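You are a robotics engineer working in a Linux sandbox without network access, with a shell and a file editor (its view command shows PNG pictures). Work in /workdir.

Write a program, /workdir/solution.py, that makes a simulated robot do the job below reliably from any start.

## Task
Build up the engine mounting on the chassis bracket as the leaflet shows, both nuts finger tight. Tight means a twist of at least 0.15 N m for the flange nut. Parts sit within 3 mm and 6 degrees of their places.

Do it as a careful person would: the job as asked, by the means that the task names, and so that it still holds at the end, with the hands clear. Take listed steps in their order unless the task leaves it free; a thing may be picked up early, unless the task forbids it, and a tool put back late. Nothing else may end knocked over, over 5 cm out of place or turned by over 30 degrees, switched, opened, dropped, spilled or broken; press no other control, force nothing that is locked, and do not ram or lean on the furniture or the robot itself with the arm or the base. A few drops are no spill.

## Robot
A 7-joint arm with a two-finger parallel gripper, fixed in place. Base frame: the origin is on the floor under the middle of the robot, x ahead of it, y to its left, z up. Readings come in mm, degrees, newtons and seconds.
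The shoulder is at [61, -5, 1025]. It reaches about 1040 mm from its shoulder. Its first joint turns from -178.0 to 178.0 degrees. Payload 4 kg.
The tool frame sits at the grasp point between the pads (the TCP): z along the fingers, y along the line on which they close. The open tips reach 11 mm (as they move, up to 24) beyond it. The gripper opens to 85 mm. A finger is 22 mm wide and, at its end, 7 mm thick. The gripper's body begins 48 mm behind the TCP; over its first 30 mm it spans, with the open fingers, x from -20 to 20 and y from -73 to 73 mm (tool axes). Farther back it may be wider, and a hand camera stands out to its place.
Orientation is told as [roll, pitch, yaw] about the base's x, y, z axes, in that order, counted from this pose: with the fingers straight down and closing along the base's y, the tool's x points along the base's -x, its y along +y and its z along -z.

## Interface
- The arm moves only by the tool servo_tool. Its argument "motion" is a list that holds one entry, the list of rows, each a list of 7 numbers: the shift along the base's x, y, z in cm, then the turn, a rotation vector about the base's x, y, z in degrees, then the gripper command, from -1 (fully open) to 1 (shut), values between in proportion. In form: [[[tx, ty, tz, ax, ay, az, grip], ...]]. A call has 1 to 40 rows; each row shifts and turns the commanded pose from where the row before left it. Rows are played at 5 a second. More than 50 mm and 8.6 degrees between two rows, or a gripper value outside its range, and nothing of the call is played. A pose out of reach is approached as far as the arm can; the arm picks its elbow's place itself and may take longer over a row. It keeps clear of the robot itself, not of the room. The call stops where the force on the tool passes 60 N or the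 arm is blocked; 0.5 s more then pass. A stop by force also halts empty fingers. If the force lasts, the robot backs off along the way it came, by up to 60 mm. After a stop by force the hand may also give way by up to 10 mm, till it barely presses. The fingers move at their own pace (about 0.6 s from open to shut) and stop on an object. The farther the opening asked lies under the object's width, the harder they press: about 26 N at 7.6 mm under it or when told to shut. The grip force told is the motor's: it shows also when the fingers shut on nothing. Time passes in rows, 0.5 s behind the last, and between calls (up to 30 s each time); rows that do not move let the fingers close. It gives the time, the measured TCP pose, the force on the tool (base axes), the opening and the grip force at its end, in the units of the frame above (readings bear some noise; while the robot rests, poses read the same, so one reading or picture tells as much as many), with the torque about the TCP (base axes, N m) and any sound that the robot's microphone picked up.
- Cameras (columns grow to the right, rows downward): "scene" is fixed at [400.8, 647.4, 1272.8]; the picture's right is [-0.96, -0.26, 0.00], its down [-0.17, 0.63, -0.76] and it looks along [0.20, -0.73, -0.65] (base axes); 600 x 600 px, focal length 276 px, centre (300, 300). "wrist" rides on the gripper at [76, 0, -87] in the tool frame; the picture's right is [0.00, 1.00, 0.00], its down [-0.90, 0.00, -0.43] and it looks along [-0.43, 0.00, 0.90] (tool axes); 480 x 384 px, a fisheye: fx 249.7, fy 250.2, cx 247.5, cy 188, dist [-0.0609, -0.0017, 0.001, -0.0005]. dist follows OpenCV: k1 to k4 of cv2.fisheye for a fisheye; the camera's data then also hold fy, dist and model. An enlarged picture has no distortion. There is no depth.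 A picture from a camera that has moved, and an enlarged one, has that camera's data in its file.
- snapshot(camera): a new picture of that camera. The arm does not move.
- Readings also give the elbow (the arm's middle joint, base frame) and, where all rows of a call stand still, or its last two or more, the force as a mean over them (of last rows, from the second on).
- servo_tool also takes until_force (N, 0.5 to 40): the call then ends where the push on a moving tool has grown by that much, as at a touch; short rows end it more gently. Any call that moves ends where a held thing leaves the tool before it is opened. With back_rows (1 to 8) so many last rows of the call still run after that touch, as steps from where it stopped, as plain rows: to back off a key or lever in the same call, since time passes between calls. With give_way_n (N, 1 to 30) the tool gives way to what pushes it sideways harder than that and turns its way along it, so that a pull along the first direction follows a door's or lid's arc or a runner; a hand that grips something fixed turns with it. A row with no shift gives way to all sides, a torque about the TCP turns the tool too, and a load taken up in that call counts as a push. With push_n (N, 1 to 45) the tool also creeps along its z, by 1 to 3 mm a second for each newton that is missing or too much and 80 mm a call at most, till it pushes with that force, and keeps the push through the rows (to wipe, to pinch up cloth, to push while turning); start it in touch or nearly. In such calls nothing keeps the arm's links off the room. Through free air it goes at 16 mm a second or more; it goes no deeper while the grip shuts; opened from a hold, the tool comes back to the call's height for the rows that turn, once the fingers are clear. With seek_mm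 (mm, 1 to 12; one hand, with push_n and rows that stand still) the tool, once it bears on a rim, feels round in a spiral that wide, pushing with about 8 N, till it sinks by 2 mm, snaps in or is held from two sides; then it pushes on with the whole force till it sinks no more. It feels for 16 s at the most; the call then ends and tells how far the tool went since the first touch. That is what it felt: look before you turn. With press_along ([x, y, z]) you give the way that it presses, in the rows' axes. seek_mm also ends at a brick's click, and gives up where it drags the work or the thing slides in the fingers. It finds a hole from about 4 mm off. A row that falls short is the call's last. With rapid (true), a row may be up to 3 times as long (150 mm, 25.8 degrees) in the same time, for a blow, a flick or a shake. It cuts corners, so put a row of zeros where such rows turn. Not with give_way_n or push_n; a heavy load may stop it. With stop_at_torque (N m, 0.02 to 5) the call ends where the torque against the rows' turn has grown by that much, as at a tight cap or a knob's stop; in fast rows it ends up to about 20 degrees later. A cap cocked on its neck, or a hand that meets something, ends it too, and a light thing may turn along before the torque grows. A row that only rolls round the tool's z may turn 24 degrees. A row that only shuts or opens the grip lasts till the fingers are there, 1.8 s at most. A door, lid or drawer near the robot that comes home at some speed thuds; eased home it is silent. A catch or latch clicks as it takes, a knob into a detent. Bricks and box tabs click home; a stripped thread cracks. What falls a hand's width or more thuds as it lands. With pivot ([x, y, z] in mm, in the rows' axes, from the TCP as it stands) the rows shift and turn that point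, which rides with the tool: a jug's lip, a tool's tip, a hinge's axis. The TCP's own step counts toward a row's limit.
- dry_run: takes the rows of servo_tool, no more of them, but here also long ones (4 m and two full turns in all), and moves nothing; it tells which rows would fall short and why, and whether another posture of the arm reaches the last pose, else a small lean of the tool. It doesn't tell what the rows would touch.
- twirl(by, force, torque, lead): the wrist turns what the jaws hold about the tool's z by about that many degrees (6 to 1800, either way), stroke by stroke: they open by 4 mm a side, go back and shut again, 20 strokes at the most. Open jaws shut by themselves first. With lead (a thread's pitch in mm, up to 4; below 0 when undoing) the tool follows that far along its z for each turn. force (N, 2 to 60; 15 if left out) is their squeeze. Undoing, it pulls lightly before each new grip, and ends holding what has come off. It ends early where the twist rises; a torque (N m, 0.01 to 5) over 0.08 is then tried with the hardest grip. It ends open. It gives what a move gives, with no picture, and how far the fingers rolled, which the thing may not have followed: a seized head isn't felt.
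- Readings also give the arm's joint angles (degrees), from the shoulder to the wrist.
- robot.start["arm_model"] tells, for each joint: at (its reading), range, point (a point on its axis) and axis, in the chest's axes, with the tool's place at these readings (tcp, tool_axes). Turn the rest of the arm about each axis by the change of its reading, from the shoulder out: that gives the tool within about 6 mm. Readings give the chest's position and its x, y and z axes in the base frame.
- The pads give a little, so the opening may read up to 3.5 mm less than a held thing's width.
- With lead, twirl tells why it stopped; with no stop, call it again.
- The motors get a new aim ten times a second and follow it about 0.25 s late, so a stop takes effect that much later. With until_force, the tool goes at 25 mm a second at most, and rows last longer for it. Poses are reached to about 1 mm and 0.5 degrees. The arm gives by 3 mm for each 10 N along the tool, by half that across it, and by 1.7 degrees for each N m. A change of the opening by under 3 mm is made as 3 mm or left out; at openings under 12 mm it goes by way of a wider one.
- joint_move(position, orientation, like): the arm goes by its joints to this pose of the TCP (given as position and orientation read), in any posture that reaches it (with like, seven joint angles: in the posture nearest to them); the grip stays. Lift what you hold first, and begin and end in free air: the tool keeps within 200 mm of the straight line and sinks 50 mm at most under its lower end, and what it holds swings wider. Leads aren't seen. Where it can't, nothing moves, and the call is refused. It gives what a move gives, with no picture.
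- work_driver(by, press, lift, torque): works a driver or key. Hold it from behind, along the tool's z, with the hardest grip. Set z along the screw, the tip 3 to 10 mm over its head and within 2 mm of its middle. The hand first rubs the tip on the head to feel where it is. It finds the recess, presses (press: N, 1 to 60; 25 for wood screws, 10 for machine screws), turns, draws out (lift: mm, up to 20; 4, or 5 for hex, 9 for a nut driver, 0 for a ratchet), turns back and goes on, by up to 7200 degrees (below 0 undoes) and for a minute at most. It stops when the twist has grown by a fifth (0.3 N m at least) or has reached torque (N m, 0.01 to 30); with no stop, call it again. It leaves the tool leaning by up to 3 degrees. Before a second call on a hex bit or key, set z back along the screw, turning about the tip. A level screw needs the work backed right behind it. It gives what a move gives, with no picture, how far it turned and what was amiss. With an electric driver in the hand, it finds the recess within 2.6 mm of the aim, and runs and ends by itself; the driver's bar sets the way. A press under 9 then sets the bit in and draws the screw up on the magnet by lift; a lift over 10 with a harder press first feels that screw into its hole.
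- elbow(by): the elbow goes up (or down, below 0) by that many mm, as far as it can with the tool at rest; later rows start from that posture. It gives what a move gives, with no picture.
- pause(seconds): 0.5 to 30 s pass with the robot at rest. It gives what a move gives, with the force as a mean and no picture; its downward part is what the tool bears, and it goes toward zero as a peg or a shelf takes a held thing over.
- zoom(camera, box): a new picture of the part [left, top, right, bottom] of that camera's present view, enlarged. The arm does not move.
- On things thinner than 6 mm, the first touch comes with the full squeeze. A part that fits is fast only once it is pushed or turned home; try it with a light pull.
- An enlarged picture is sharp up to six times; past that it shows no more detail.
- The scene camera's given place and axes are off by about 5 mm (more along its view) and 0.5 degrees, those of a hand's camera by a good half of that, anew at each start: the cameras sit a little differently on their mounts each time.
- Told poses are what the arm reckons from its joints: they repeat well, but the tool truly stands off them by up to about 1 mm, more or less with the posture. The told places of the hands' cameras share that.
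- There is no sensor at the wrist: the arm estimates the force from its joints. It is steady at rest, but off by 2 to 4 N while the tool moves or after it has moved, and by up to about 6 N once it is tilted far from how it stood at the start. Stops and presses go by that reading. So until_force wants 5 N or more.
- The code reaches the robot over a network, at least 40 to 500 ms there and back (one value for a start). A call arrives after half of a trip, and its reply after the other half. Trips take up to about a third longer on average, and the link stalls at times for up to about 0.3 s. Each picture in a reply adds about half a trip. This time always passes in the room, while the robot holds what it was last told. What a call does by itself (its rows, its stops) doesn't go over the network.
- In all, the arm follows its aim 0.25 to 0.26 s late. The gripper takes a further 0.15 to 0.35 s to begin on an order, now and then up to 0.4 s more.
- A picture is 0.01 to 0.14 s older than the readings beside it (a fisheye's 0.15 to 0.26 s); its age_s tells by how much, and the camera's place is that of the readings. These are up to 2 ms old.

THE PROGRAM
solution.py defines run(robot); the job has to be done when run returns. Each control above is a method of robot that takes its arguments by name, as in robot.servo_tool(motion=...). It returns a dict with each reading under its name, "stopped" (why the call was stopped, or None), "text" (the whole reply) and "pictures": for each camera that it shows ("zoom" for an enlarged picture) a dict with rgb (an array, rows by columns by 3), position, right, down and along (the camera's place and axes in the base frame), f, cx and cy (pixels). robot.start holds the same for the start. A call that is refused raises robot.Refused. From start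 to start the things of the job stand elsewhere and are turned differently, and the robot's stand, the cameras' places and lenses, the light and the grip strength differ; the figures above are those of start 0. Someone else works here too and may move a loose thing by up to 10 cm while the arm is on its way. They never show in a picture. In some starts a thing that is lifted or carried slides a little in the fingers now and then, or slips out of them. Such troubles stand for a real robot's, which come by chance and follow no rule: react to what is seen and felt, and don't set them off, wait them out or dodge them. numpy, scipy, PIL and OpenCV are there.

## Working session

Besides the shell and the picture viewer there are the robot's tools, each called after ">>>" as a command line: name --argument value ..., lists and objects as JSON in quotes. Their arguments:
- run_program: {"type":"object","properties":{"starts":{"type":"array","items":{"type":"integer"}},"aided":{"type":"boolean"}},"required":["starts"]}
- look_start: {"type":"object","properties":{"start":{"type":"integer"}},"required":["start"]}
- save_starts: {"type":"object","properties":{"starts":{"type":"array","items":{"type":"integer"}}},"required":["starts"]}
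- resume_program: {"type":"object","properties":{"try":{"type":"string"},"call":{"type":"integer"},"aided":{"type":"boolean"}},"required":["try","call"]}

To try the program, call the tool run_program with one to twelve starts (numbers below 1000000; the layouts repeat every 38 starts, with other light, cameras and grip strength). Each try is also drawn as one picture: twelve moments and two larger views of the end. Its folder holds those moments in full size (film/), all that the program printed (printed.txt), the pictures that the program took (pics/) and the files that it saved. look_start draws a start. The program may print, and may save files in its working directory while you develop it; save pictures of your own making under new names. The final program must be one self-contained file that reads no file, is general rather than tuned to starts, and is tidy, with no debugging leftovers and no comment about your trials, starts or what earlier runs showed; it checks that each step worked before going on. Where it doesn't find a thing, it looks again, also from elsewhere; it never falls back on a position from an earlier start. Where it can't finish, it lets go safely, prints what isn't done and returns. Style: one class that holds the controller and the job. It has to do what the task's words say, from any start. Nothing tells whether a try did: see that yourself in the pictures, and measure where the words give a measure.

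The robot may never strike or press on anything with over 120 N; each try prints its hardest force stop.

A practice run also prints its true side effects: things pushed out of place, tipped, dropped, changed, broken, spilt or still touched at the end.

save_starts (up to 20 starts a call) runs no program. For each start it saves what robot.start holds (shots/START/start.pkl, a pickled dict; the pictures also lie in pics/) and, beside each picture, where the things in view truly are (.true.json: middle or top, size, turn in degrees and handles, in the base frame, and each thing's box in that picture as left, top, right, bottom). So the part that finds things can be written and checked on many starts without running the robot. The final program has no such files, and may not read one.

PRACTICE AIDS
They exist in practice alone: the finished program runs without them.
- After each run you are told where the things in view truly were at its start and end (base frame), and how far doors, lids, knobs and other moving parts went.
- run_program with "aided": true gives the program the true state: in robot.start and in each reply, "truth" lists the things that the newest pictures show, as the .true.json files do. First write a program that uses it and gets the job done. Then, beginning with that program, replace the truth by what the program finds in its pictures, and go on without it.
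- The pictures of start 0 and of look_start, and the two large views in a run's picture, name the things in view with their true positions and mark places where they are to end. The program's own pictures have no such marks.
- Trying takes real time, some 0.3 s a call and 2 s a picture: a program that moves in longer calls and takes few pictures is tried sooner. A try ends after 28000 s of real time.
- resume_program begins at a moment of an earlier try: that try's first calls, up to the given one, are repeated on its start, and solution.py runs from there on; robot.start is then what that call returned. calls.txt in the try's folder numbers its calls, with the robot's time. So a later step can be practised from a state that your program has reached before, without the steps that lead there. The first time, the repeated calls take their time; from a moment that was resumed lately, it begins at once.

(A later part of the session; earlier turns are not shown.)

View /tmp/m.png

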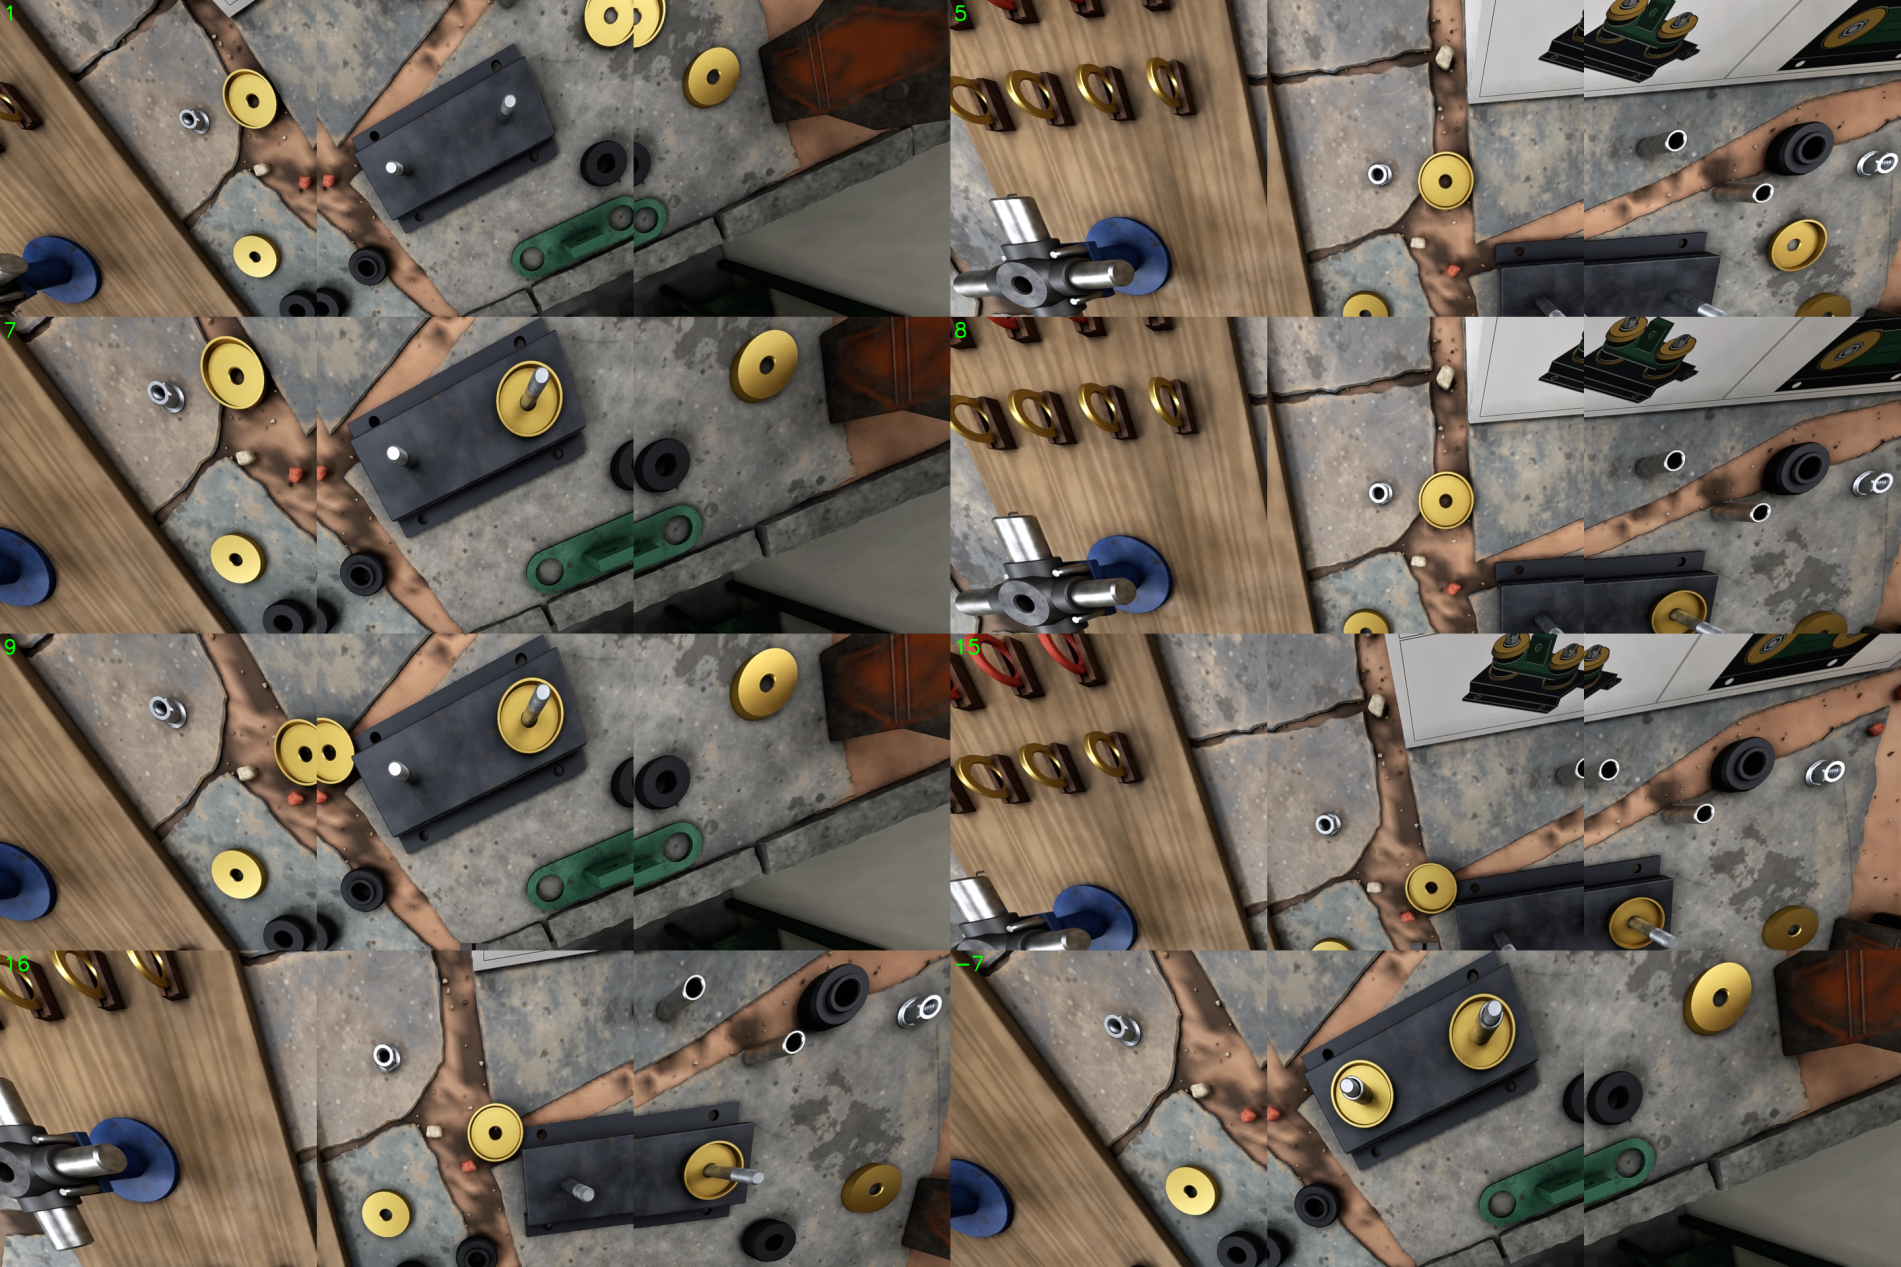

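```bash
cd /workdir && ls -la . src dev runs && wc -l src/*.py && sed -n 1,420p src/core.py
```

```text
.:
total 76
drwxr-xr-x  8 agent agent  4096 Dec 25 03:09 .
drwxr-xr-x 22 root  root   4096 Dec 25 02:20 ..
drwxr-xr-x  2 agent agent  4096 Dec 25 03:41 dev
drwxr-xr-x  2 agent agent  4096 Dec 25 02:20 pics
drwxr-xr-x 37 agent agent  4096 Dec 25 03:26 runs
drwxr-xr-x 22 agent agent  4096 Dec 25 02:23 shots
-rw-r--r--  1 agent agent 42473 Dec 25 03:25 solution.py
drwxr-xr-x  2 agent agent  4096 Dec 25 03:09 src
drwxr-xr-x  3 agent agent  4096 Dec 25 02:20 start0

dev:
total 218820
drwxr-xr-x 2 agent agent      4096 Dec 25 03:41 .
drwxr-xr-x 8 agent agent      4096 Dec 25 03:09 ..
-rw-r--r-- 1 agent agent 223971698 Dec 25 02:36 V0.pkl
-rw-r--r-- 1 agent agent      1946 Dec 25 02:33 ba.py
-rw-r--r-- 1 agent agent       952 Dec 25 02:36 ba0.npy
-rw-r--r-- 1 agent agent       918 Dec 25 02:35 ba2.py
-rw-r--r-- 1 agent agent      1333 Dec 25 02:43 ba3.py
-rw-r--r-- 1 agent agent      2444 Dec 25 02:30 base.py
-rw-r--r-- 1 agent agent      1090 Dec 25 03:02 cal.pkl
-rw-r--r-- 1 agent agent       256 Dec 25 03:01 cal.py
-rw-r--r-- 1 agent agent      3772 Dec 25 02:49 det.py
-rw-r--r-- 1 agent agent      1446 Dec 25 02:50 det2.py
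-rw-r--r-- 1 agent agent      1097 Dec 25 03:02 det3.py
-rw-r--r-- 1 agent agent      1082 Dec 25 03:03 det4.py
-rw-r--r-- 1 agent agent       832 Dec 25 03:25 fits.py
-rw-r--r-- 1 agent agent      2463 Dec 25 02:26 geo.py
-rw-r--r-- 1 agent agent      1446 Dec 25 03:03 h.py
-rwxr-xr-x 1 agent agent       153 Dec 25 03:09 mk.sh
-rwxr-xr-x 1 agent agent       144 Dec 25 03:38 p.sh
-rw-r--r-- 1 agent agent      2694 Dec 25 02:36 prof.py
-rw-r--r-- 1 agent agent      1963 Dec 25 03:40 refine.py
-rw-r--r-- 1 agent agent       683 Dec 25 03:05 rel.py
-rw-r--r-- 1 agent agent       316 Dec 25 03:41 scans.py
-rw-r--r-- 1 agent agent       346 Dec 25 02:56 show.py

runs:
total 148
drwxr-xr-x 37 agent agent 4096 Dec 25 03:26 .
drwxr-xr-x  8 agent agent 4096 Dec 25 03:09 ..
drwxr-xr-x  3 agent agent 4096 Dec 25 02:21 001_start0
drwxr-xr-x  4 agent agent 4096 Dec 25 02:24 003_start0
drwxr-xr-x  4 agent agent 4096 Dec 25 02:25 004_start3
drwxr-xr-x  4 agent agent 4096 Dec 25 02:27 005_start0
drwxr-xr-x  4 agent agent 4096 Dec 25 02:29 006_start0
drwxr-xr-x  4 agent agent 4096 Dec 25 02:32 007_start0
drwxr-xr-x  4 agent agent 4096 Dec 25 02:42 008_start0
drwxr-xr-x  4 agent agent 4096 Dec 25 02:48 009_start0
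drwxr-xr-x  4 agent agent 4096 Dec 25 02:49 009_start1
drwxr-xr-x  4 agent agent 4096 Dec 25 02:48 009_start11
drwxr-xr-x  4 agent agent 4096 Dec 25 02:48 009_start12
drwxr-xr-x  4 agent agent 4096 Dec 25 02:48 009_start14
drwxr-xr-x  4 agent agent 4096 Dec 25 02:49 009_start15
drwxr-xr-x  4 agent agent 4096 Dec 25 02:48 009_start19
drwxr-xr-x  4 agent agent 4096 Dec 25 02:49 009_start2
drwxr-xr-x  4 agent agent 4096 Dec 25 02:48 009_start3
drwxr-xr-x  4 agent agent 4096 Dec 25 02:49 009_start4
drwxr-xr-x  4 agent agent 4096 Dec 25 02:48 009_start5
drwxr-xr-x  4 agent agent 4096 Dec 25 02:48 009_start6
drwxr-xr-x  4 agent agent 4096 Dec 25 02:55 010_start0
drwxr-xr-x  4 agent agent 4096 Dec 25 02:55 010_start1
drwxr-xr-x  4 agent agent 4096 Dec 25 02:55 010_start11
drwxr-xr-x  4 agent agent 4096 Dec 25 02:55 010_start12
drwxr-xr-x  4 agent agent 4096 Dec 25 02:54 010_start14
drwxr-xr-x  4 agent agent 4096 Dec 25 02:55 010_start15
drwxr-xr-x  4 agent agent 4096 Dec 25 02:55 010_start19
drwxr-xr-x  4 agent agent 4096 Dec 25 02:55 010_start2
drwxr-xr-x  4 agent agent 4096 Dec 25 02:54 010_start3
drwxr-xr-x  4 agent agent 4096 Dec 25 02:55 010_start4
drwxr-xr-x  4 agent agent 4096 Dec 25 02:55 010_start5
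drwxr-xr-x  4 agent agent 4096 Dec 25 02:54 010_start6
drwxr-xr-x  4 agent agent 4096 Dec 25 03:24 011_start0
drwxr-xr-x  4 agent agent 4096 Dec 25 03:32 012_start0
drwxr-xr-x  4 agent agent 4096 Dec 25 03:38 012_start2
drwxr-xr-x  4 agent agent 4096 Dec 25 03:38 012_start3

src:
total 52
drwxr-xr-x 2 agent agent  4096 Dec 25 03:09 .
drwxr-xr-x 8 agent agent  4096 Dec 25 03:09 ..
-rw-r--r-- 1 agent agent 39405 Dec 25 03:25 core.py
-rw-r--r-- 1 agent agent  3068 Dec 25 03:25 dbg.py
  804 src/core.py
   76 src/dbg.py
  880 total
from dataclasses import dataclass
from itertools import combinations

import cv2
import numpy as np
from scipy.optimize import least_squares
from scipy.spatial.transform import Rotation

UP = np.array([0.0, 0.0, 1.0])
EYE = np.eye(3)
TILES = [(-0.53, 0.53, -0.92, 0.14), (-1.51, -0.45, -0.92, 0.14), (0.45, 1.51, -0.92, 0.14)]

CUP = [(7.4, 0), (26, 0), (28, 8), (26, 8), (25, 3), (7.4, 3), (6.5, 2), (6.5, 1)]
RUBBER = [(10.5, 0), (22, 0), (24, 3), (24, 15), (22, 18), (15, 18), (14.8, 20.5), (13.5, 22), (10.5, 22),
          (9.5, 20.7), (9.5, 1.3)]
PROFILES = {
    "cup up": CUP,
    "cup down": [(r, 8 - z) for r, z in CUP[::-1]],
    "rubber up": RUBBER,
    "rubber down": [(r, 22 - z) for r, z in RUBBER[::-1]],
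    "sleeve": [(7.1, 0), (8.3, 0), (9, 0.7), (9, 43.3), (8.3, 44), (7.1, 44), (6.4, 43.3), (6.4, 0.7)],
    "nut": [(6.3, 0), (12.6, 0), (12.6, 1.3), (9.05, 3), (9.05, 14), (6.3, 14), (5.5, 12.5), (5.5, 1.5)],
    "stud": [(0, 0), (6, 0), (6, 58.1), (4.4, 60.3), (0, 60.3)],
}
FOOT_HOLE, FOOT_END, FOOT_PLATE, LUG = 15.6, 25.0, 8.0, np.array([19.0, 6.0, 52.0])
SPAN, DECK, STUD_TOP, PITCH = 116.0, 28.0, 88.3, 1.75


@dataclass
class Kind:
    radius: float
    height: float
    width: float
    tips: float
    seat: float
    rings: tuple
    least: float
    favour: float = 0.0


KINDS = {
    "cup up": Kind(28, 8, 56, 2.2, 28, ((27, 8), (7, 3)), 0.72, 0.06),
    "sleeve": Kind(9, 44, 18, 24, 31, ((9, 44), (6.5, 44)), 0.5),
    "rubber up": Kind(24, 22, 48, 8, 31, ((14, 21), (10, 21)), 0.65, 0.15),
    "foot": Kind(25, 52, 12, 28, 49, ((15.6, 8),), 0.55),
    "rubber down": Kind(24, 22, 48, 9, 53, ((23, 21), (10, 21)), 0.65),
    "cup down": Kind(28, 8, 55, 1.8, 70, ((26, 8), (7, 8)), 0.75),
    "nut": Kind(12.6, 14, 18, 5, 78, ((6, 14), (9.3, 14)), 0.5),
}


@dataclass(eq=False)
class Part:
    kind: str
    place: np.ndarray
    axes: np.ndarray
    score: float = 0.0


class Stuck(Exception):
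    pass


def spin(axis, degrees):
    return Rotation.from_rotvec(np.asarray(axis, float) * degrees, degrees=True).as_matrix()


def wrap(degrees):
    return (degrees + 180.0) % 360.0 - 180.0


def flat(degrees):
    return np.array([np.cos(np.radians(degrees)), np.sin(np.radians(degrees)), 0.0])


def bearing(v):
    return float(np.degrees(np.arctan2(v[1], v[0])))


def apart(a, b):
    return float(np.hypot(a[0] - b[0], a[1] - b[1]))


def fingertip(width):
    return np.sqrt(57.15 ** 2 - (width / 2 - 5.34) ** 2) - 32.42


class Fitter:
    def __init__(self, robot):
        self.robot = robot
        self.reading = robot.start
        self.aim, self.aim_axes = self.position, self.axes
        self.opening = 85.0
        self.lens = robot.start["pictures"]["wrist"]
        model = robot.start["arm_model"]
        shoulder, elbow, wrist = (np.array(model["point"][i], float) for i in (1, 3, 5))
        self.shoulder = shoulder + robot.start["chest position"]
        self.arm_length = np.linalg.norm(elbow - shoulder) + np.linalg.norm(wrist - elbow)
        self.hand_length = np.linalg.norm(model["tcp"] - wrist)
        self.mount = self.axes.T @ (self.lens["position"] - self.position)
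        self.mount_error = np.zeros(6)
        self.parts, self.held = [], None

    # ---- arm

    @property
    def position(self):
        return np.array(self.reading["position"], float)

    @property
    def axes(self):
        turn = Rotation.from_euler("xyz", self.reading["orientation"], degrees=True)
        return turn.as_matrix() @ np.diag([-1.0, 1.0, -1.0])

    @property
    def width(self):
        return self.reading["gripper_width"]

    @staticmethod
    def hand_axes(heading, lean=0.0):
        return spin(UP, heading) @ spin([0, 1, 0], -lean) @ np.diag([1.0, -1.0, -1.0])

    @staticmethod
    def heading(axes):
        return bearing(axes[:, 1]) + 90.0

    def azimuth(self, point):
        return bearing(point[:2] - self.shoulder[:2])

    def reachable(self, point, axes):
        span = np.linalg.norm(point - self.hand_length * axes[:, 2] - self.shoulder)
        return 290.0 < span < self.arm_length - 25.0

    def path(self, point, axes, pace):
        joint = self.reading["joint angles"][6]
        twist = joint + wrap(self.heading(self.aim_axes) - self.azimuth(self.aim) - joint)
        swing = (wrap(self.heading(axes) - self.azimuth(point)) - twist
                 + wrap(self.azimuth(point) - self.azimuth(self.aim)))
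        rest = Rotation.from_matrix(spin(UP, -swing) @ axes @ self.aim_axes.T).as_rotvec(degrees=True)
        steps = max(np.linalg.norm(point - self.aim) / pace, (abs(swing) + np.linalg.norm(rest)) / 7.5)
        shares = np.linspace(0, 1, int(np.ceil(steps + 1e-6)) + 1)[1:]
        return [(self.aim + s * (point - self.aim), spin(UP, s * swing) @ spin(rest, s) @ self.aim_axes)
                for s in shares]

    def move(self, point, axes=None, pace=30.0, rest=3, **options):
        poses = self.path(np.array(point, float), self.aim_axes if axes is None else axes, pace)
        poses += poses[-1:] * rest
        for first in range(0, len(poses), 40):
            rows = []
            for there, turned in poses[first:first + 40]:
                turn = Rotation.from_matrix(turned @ self.aim_axes.T).as_rotvec(degrees=True)
                rows.append([float(v) for v in (*(there - self.aim) / 10, *turn, 1 - self.opening / 42.5)])
                self.aim, self.aim_axes = there, turned
            self.reading = self.robot.servo_tool(motion=[rows], **options)
            if self.reading["stopped"] or np.linalg.norm(self.position - self.aim) > 8:
                self.aim, self.aim_axes = self.position, self.axes
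                return False
        return True

    def settle(self, point, axes=None):
        self.move(point, axes, pace=12)
        for _ in range(3):
            miss = point - self.position
            if not 0.35 < np.linalg.norm(miss[:2]) < 3:
                break
            self.move(self.aim + 0.8 * miss)

    def raise_elbow(self):
        across = flat(self.azimuth(self.position - self.hand_length * self.axes[:, 2]) + 90)
        if abs((self.reading["elbow"] - self.shoulder) @ across) > 90:
            self.note("elbow", self.reading["elbow"], self.reading["joint angles"], self.position)
            self.reading = self.robot.elbow(by=250)
            self.note("elbow", self.reading["elbow"], self.reading["joint angles"], self.position, self.reading["text"][:200])

    def jaws(self, opening):
        self.opening = float(np.clip(opening, 0, 85))
        self.move(self.aim, rest=3)

    def travel(self, point, axes):
        floor = max(self.aim[2], point[2])
        poses = self.path(point, axes, 15)
        body = self.hand_points(self.width)
        if self.held:
            body = np.r_[body, self.held.place + self.part_points(self.held.kind) @ self.held.axes.T]
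        swept = np.concatenate([np.r_[there[:2], 0] + body @ turned.T for there, turned in poses])
        ends = [self.room(np.r_[there[:2], floor] + body @ turned.T) for there, turned in (poses[0], poses[-1])]
        height = max(floor, np.max(self.relief_at(swept, 18) - swept[:, 2]) + self.level + 12)
        if height > self.aim[2] + 3:
            self.move(np.r_[self.aim[:2], height], rest=1)
        arrived = self.move(np.r_[point[:2], height], axes, pace=40, rest=1 if height > point[2] + 1 else 3)
        if arrived and height > point[2] + 1:
            arrived = self.move(point, pace=25)
        return arrived

    # ---- camera

    def zoom(self, window):
        x0, x1, y0, y1 = window
        run = np.linspace(0, 1, 9)
        xs, ys = x0 + (x1 - x0) * run, y0 + (y1 - y0) * run
        lens = self.lens
        matrix = np.array([[lens["f"], 0, lens["cx"]], [0, lens.get("fy", lens["f"]), lens["cy"]], [0, 0, 1]])

        def pixels(x, y):
            points = np.stack(np.broadcast_arrays(x, y), -1)[None].astype(float)
            return cv2.fisheye.distortPoints(points, matrix, np.array(lens["dist"], float))[0]

        height, width = lens["rgb"].shape[:2]
        box = [pixels(x0, ys)[:, 0].max(), pixels(xs, y0)[:, 1].max(),
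               pixels(x1, ys)[:, 0].min(), pixels(xs, y1)[:, 1].min()]
        box = np.clip(np.round(box), 0, [width, height] * 2).astype(int).tolist()
        shot = self.robot.zoom(camera="wrist", box=box)["pictures"]["zoom"]
        told = Rotation.from_matrix(np.array([shot[k] for k in ("right", "down", "along")]).T).as_matrix()
        picture = dict(rgb=shot["rgb"], told=(np.array(shot["position"], float), told),
                       K=np.array([[shot["f"], 0, shot["cx"] - 0.5], [0, shot["f"], shot["cy"] - 0.5], [0, 0, 1]]),
                       hand=(self.position, self.axes, self.width))
        return self.place_camera(picture)

    def place_camera(self, picture):
        place, axes = picture["told"]
        picture["eye"] = place + axes @ self.mount_error[:3]
        picture["axes"] = axes @ spin(self.mount_error[3:], 1.0)
        return picture

    def close_up(self, point, radius):
        start = Rotation.from_euler("xyz", self.robot.start["orientation"], degrees=True).as_matrix()
        lens = np.array([self.lens[k] for k in ("right", "down", "along")]) @ start @ np.diag([-1.0, 1.0, -1.0])
        x, y, depth = lens @ ((point - self.position) @ self.axes - self.mount)
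        half = max(radius / depth * np.hypot(1, np.hypot(x, y) / depth), 0.17)
        x, y = np.clip(x / depth, half - 1.3, 1.3 - half), np.clip(y / depth, half - 0.92, 0.95 - half)
        return self.zoom((x - half, x + half, y - half, y + half))

    def sweep(self, eye, heading, lean, go):
        axes = self.hand_axes(heading, lean)
        go(eye - axes @ self.mount, axes)
        return [self.zoom(window) for window in TILES]

    def stereo(self, spot, height, go, slant=0.0):
        for slant in np.arange(slant, 41, 4.0):
            heading = self.azimuth(spot)
            eye = spot + height * (UP - np.tan(np.radians(slant)) * flat(heading))
            axes = self.hand_axes(heading, slant + 8)
            if self.reachable(eye - axes @ self.mount, axes) or apart(eye, self.shoulder) < 500:
                break
        return [self.sweep(eye + side * 22 * flat(heading + 90), heading, slant + 8, go) for side in (1, -1)]

    # ---- edges

    @staticmethod
    def grid(middle, half, scale, angle=0.0):
        half = np.broadcast_to(half, 2)
        steps = spin(UP, angle)[:2, :2]
        return np.c_[steps / scale, middle[:2] - steps @ half], scale, tuple(int(2 * h * scale) + 1 for h in half)

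    @staticmethod
    def rectify(picture, image, level, grid):
        plane = np.r_[grid[0], [[0, 0, level]]]
        plane[:, 2] -= picture["eye"]
        warp, size = picture["K"] @ picture["axes"].T @ plane, grid[2]
        inside = np.zeros(image.shape[:2], np.uint8)
        inside[3:-3, 3:-3] = 1
        seen = cv2.warpPerspective(inside, warp, size, flags=cv2.WARP_INVERSE_MAP | cv2.INTER_NEAREST)
        seen &= warp[2, 0] * np.arange(size[0]) + warp[2, 1] * np.arange(size[1])[:, None] + warp[2, 2] > 0
        return cv2.warpPerspective(image, warp, size, flags=cv2.WARP_INVERSE_MAP | cv2.INTER_LINEAR,
                                   borderMode=cv2.BORDER_REPLICATE), seen

    @staticmethod
    def shades(picture):
        return cv2.GaussianBlur(np.log(picture["rgb"].astype(np.float32) + 15), (0, 0), 0.7)

    @staticmethod
    def edges(image, floor, power=1.0):
        gx, gy = (cv2.Scharr(image, cv2.CV_32F, i, 1 - i, scale=1 / 32) for i in (1, 0))
        xx, yy, xy = (cv2.transform(product, np.full((1, 3), 1 / 3)) for product in (gx * gx, gy * gy, gx * gy))
        return np.dstack([xx - yy, 2 * xy]) / ((xx + yy + floor ** 2) ** power)[..., None]

    def edge_field(self, pictures, level, grid):
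        total = np.zeros(grid[2][::-1] + (2,), np.float32)
        count = np.zeros(grid[2][::-1], np.float32)
        for picture in pictures:
            image, seen = self.rectify(picture, self.shades(picture), level, grid)
            x, y, w, h = cv2.boundingRect(seen)
            if min(w, h) >= 3:
                part = np.s_[y:y + h, x:x + w]
                total[part] += self.edges(image[part], 0.04) * seen[part][..., None]
                count[part] += seen[part]
        return total / np.maximum(count, 2)[..., None]

    @staticmethod
    def correlate(field, weights, normals):
        weights = weights / weights.sum()
        return sum(cv2.filter2D(field[..., i], -1, (weights * part(2 * normals)).astype(np.float32),
                                borderType=cv2.BORDER_CONSTANT) for i, part in enumerate((np.cos, np.sin)))

    def ring_score(self, field, radius):
        n = int(radius) + 2
        y, x = np.mgrid[-n:n + 1, -n:n + 1]
        return self.correlate(field, np.maximum(0, 1 - abs(np.hypot(x, y) - radius)), np.arctan2(y, x))

    def box_score(self, field, half, angle, scale, end_weight):
        n = int(np.hypot(*half) * scale) + 2
        y, x = np.mgrid[-n:n + 1, -n:n + 1]
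        c, s, _ = flat(angle)
        along, across = abs(c * x + s * y) - half[0] * scale, abs(c * y - s * x) - half[1] * scale
        ends = along > across
        weights = np.maximum(0, 1 - abs(np.maximum(along, across))) * np.where(ends, end_weight, 1)
        return self.correlate(field, weights, np.radians(angle + np.where(ends, 0, 90)))

    @staticmethod
    def peaks(score, grid, least, gap, most):
        score, found = score.copy(), []
        while len(found) < most:
            _, best, _, cell = cv2.minMaxLoc(score)
            if best < least:
                break
            found.append((best, grid[0] @ np.r_[cell, 1]))
            cv2.circle(score, cell, int(gap * grid[1]), -1.0, -1)
        return found

    # ---- calibration

    @staticmethod
    def matched_rays(pictures):
        owners, rays, looks = [], [], []
        for number, picture in enumerate(pictures):
            grey = cv2.cvtColor(picture["rgb"], cv2.COLOR_RGB2GRAY)
            keys, found = cv2.SIFT_create(900, contrastThreshold=0.01).detectAndCompute(grey, None)
            if keys:
                pixels = np.array([(key.pt[0] - 0.25, key.pt[1] - 0.25, 1.0) for key in keys])
                owners += [number] * len(keys)
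                rays.append(pixels @ np.linalg.inv(picture["K"]).T)
                looks.append(found)
        owners, rays, looks = np.array(owners), np.concatenate(rays), np.concatenate(looks)
        groups = cv2.FlannBasedMatcher().knnMatch(looks, looks, 6)
        pairs = np.array([(m.queryIdx, m.trainIdx) for group in groups for m in group[:-1]
                          if m.distance < 0.85 * group[-1].distance]).T
        eyes, axes = (np.array([p["told"][i] for p in pictures])[owners[pairs]] for i in (0, 1))
        moved = np.linalg.norm(eyes[0] - eyes[1], axis=1) > 20
        return eyes[:, moved], axes[:, moved], rays[pairs][:, moved]

    @staticmethod
    def parallax(matches, error, level):
        eyes, axes, rays = matches
        eyes = eyes + axes @ error[:3]
        rays = np.einsum("...ij,...j->...i", axes, rays @ spin(error[3:], 1.0).T)
        spots = eyes[..., :2] + rays[..., :2] * (level - eyes[..., 2:]) / rays[..., 2:]
        return spots[0] - spots[1]

    def rough_level(self, pictures):
        matches = self.matched_rays(pictures)
        levels = pictures[0]["eye"][2] - np.arange(200, 700, 2.0)
        votes = [np.sum(np.linalg.norm(self.parallax(matches, self.mount_error, level), axis=1) < 0.8)
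                 for level in levels]
        return levels[np.argmax(votes)] if max(votes) > 60 else None

    def calibrate(self, pictures):
        matches, guess = self.matched_rays(pictures), np.r_[self.mount_error, self.level]
        for limit, scale in ((15.0, 2.0), (4.0, 0.5), (1.5, 0.4)):
            close = np.linalg.norm(self.parallax(matches, guess[:6], guess[6]), axis=1) < limit
            chosen = [entry[:, close] for entry in matches]
            guess = least_squares(lambda x: self.parallax(chosen, x[:6], x[6]).ravel(), guess,
                                  loss="cauchy", f_scale=scale).x
        self.mount_error, self.level = guess[:6], guess[6]
        for picture in pictures:
            self.place_camera(picture)

    # ---- models

    @staticmethod
    def circle(radius, height, x=0.0):
        turn = np.linspace(0, 2 * np.pi, int(16 + 2 * radius), endpoint=False)
        c, s = np.cos(turn), np.sin(turn)
        return np.c_[x + radius * c, radius * s, height + 0 * c, -s, c, 0 * c]

    @staticmethod
    def line(start, end):
        run = np.subtract(end, start)
        points = np.linspace(start, end, int(np.linalg.norm(run) / 1.5) + 3)[1:-1]
        return np.c_[points, np.tile(run / np.linalg.norm(run), (len(points), 1))]

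    @staticmethod
    def solid(kind, points):
        x, y, z = np.moveaxis(points, -1, 0)
        if kind == "foot":
            off = abs(x) - SPAN / 2
            plate = (np.hypot(np.maximum(off, 0), y) < FOOT_END) & (np.hypot(off, y) > FOOT_HOLE) & (z < FOOT_PLATE)
            return (plate | (abs(points) < LUG).all(-1)) & (z > 0)
        section = np.zeros((640, 320), np.uint8)
        cv2.fillPoly(section, [np.round(10 * np.array(PROFILES[kind]) + (0, 10)).astype(np.int32)], 1)
        section = cv2.erode(section, np.ones((5, 5), np.uint8))
        return section[np.clip(10 * z + 10, 0, 639).astype(int), np.clip(10 * np.hypot(x, y), 0, 319).astype(int)] > 0

    def creases(self, kind, eye):
        if kind == "foot":
            found = []
            for side in (-1, 1):
                rim = self.circle(FOOT_END, FOOT_PLATE, side * SPAN / 2)
                found += [self.circle(FOOT_HOLE, z, side * SPAN / 2) for z in (0, FOOT_PLATE)]
                found += [rim[abs(rim[:, 0]) > SPAN / 2],
                          self.line(*[(x, side * FOOT_END, FOOT_PLATE) for x in (-SPAN / 2, SPAN / 2)])[::2],
                          self.line(LUG * (-1, side, 1), LUG * (1, side, 1)),
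                          self.line(LUG * (side, -1, 1), LUG * (side, 1, 1))]
            return np.concatenate(found)
        profile = PROFILES[kind]
        found = [self.circle(r, z) for r, z in profile if r > 0]
        if kind == "nut":
            del found[3]
            for turn in range(0, 360, 60):
                a, b = 10.4 * flat(turn), 10.4 * flat(turn + 60)
                found += [self.line(a + z * UP, b + z * UP) for z in (3, 13.5)] + [self.line(a + 3 * UP, a + 13 * UP)]
            return np.concatenate(found)
        for (r0, z0), (r1, z1) in zip(profile, profile[1:]):
            if z1 - z0 > 11 and np.hypot(*eye[:2]) > 2 * r0:
                for side in (-1, 1):
                    out = flat(bearing(eye) + side * np.degrees(np.arccos(r0 / np.hypot(*eye[:2]))))
                    found.append(self.line(r0 * out + z0 * UP, r1 * out + z1 * UP))
        return np.concatenate(found)

    def part_points(self, kind):
        return self.creases(kind, UP)[::3, :3]
```

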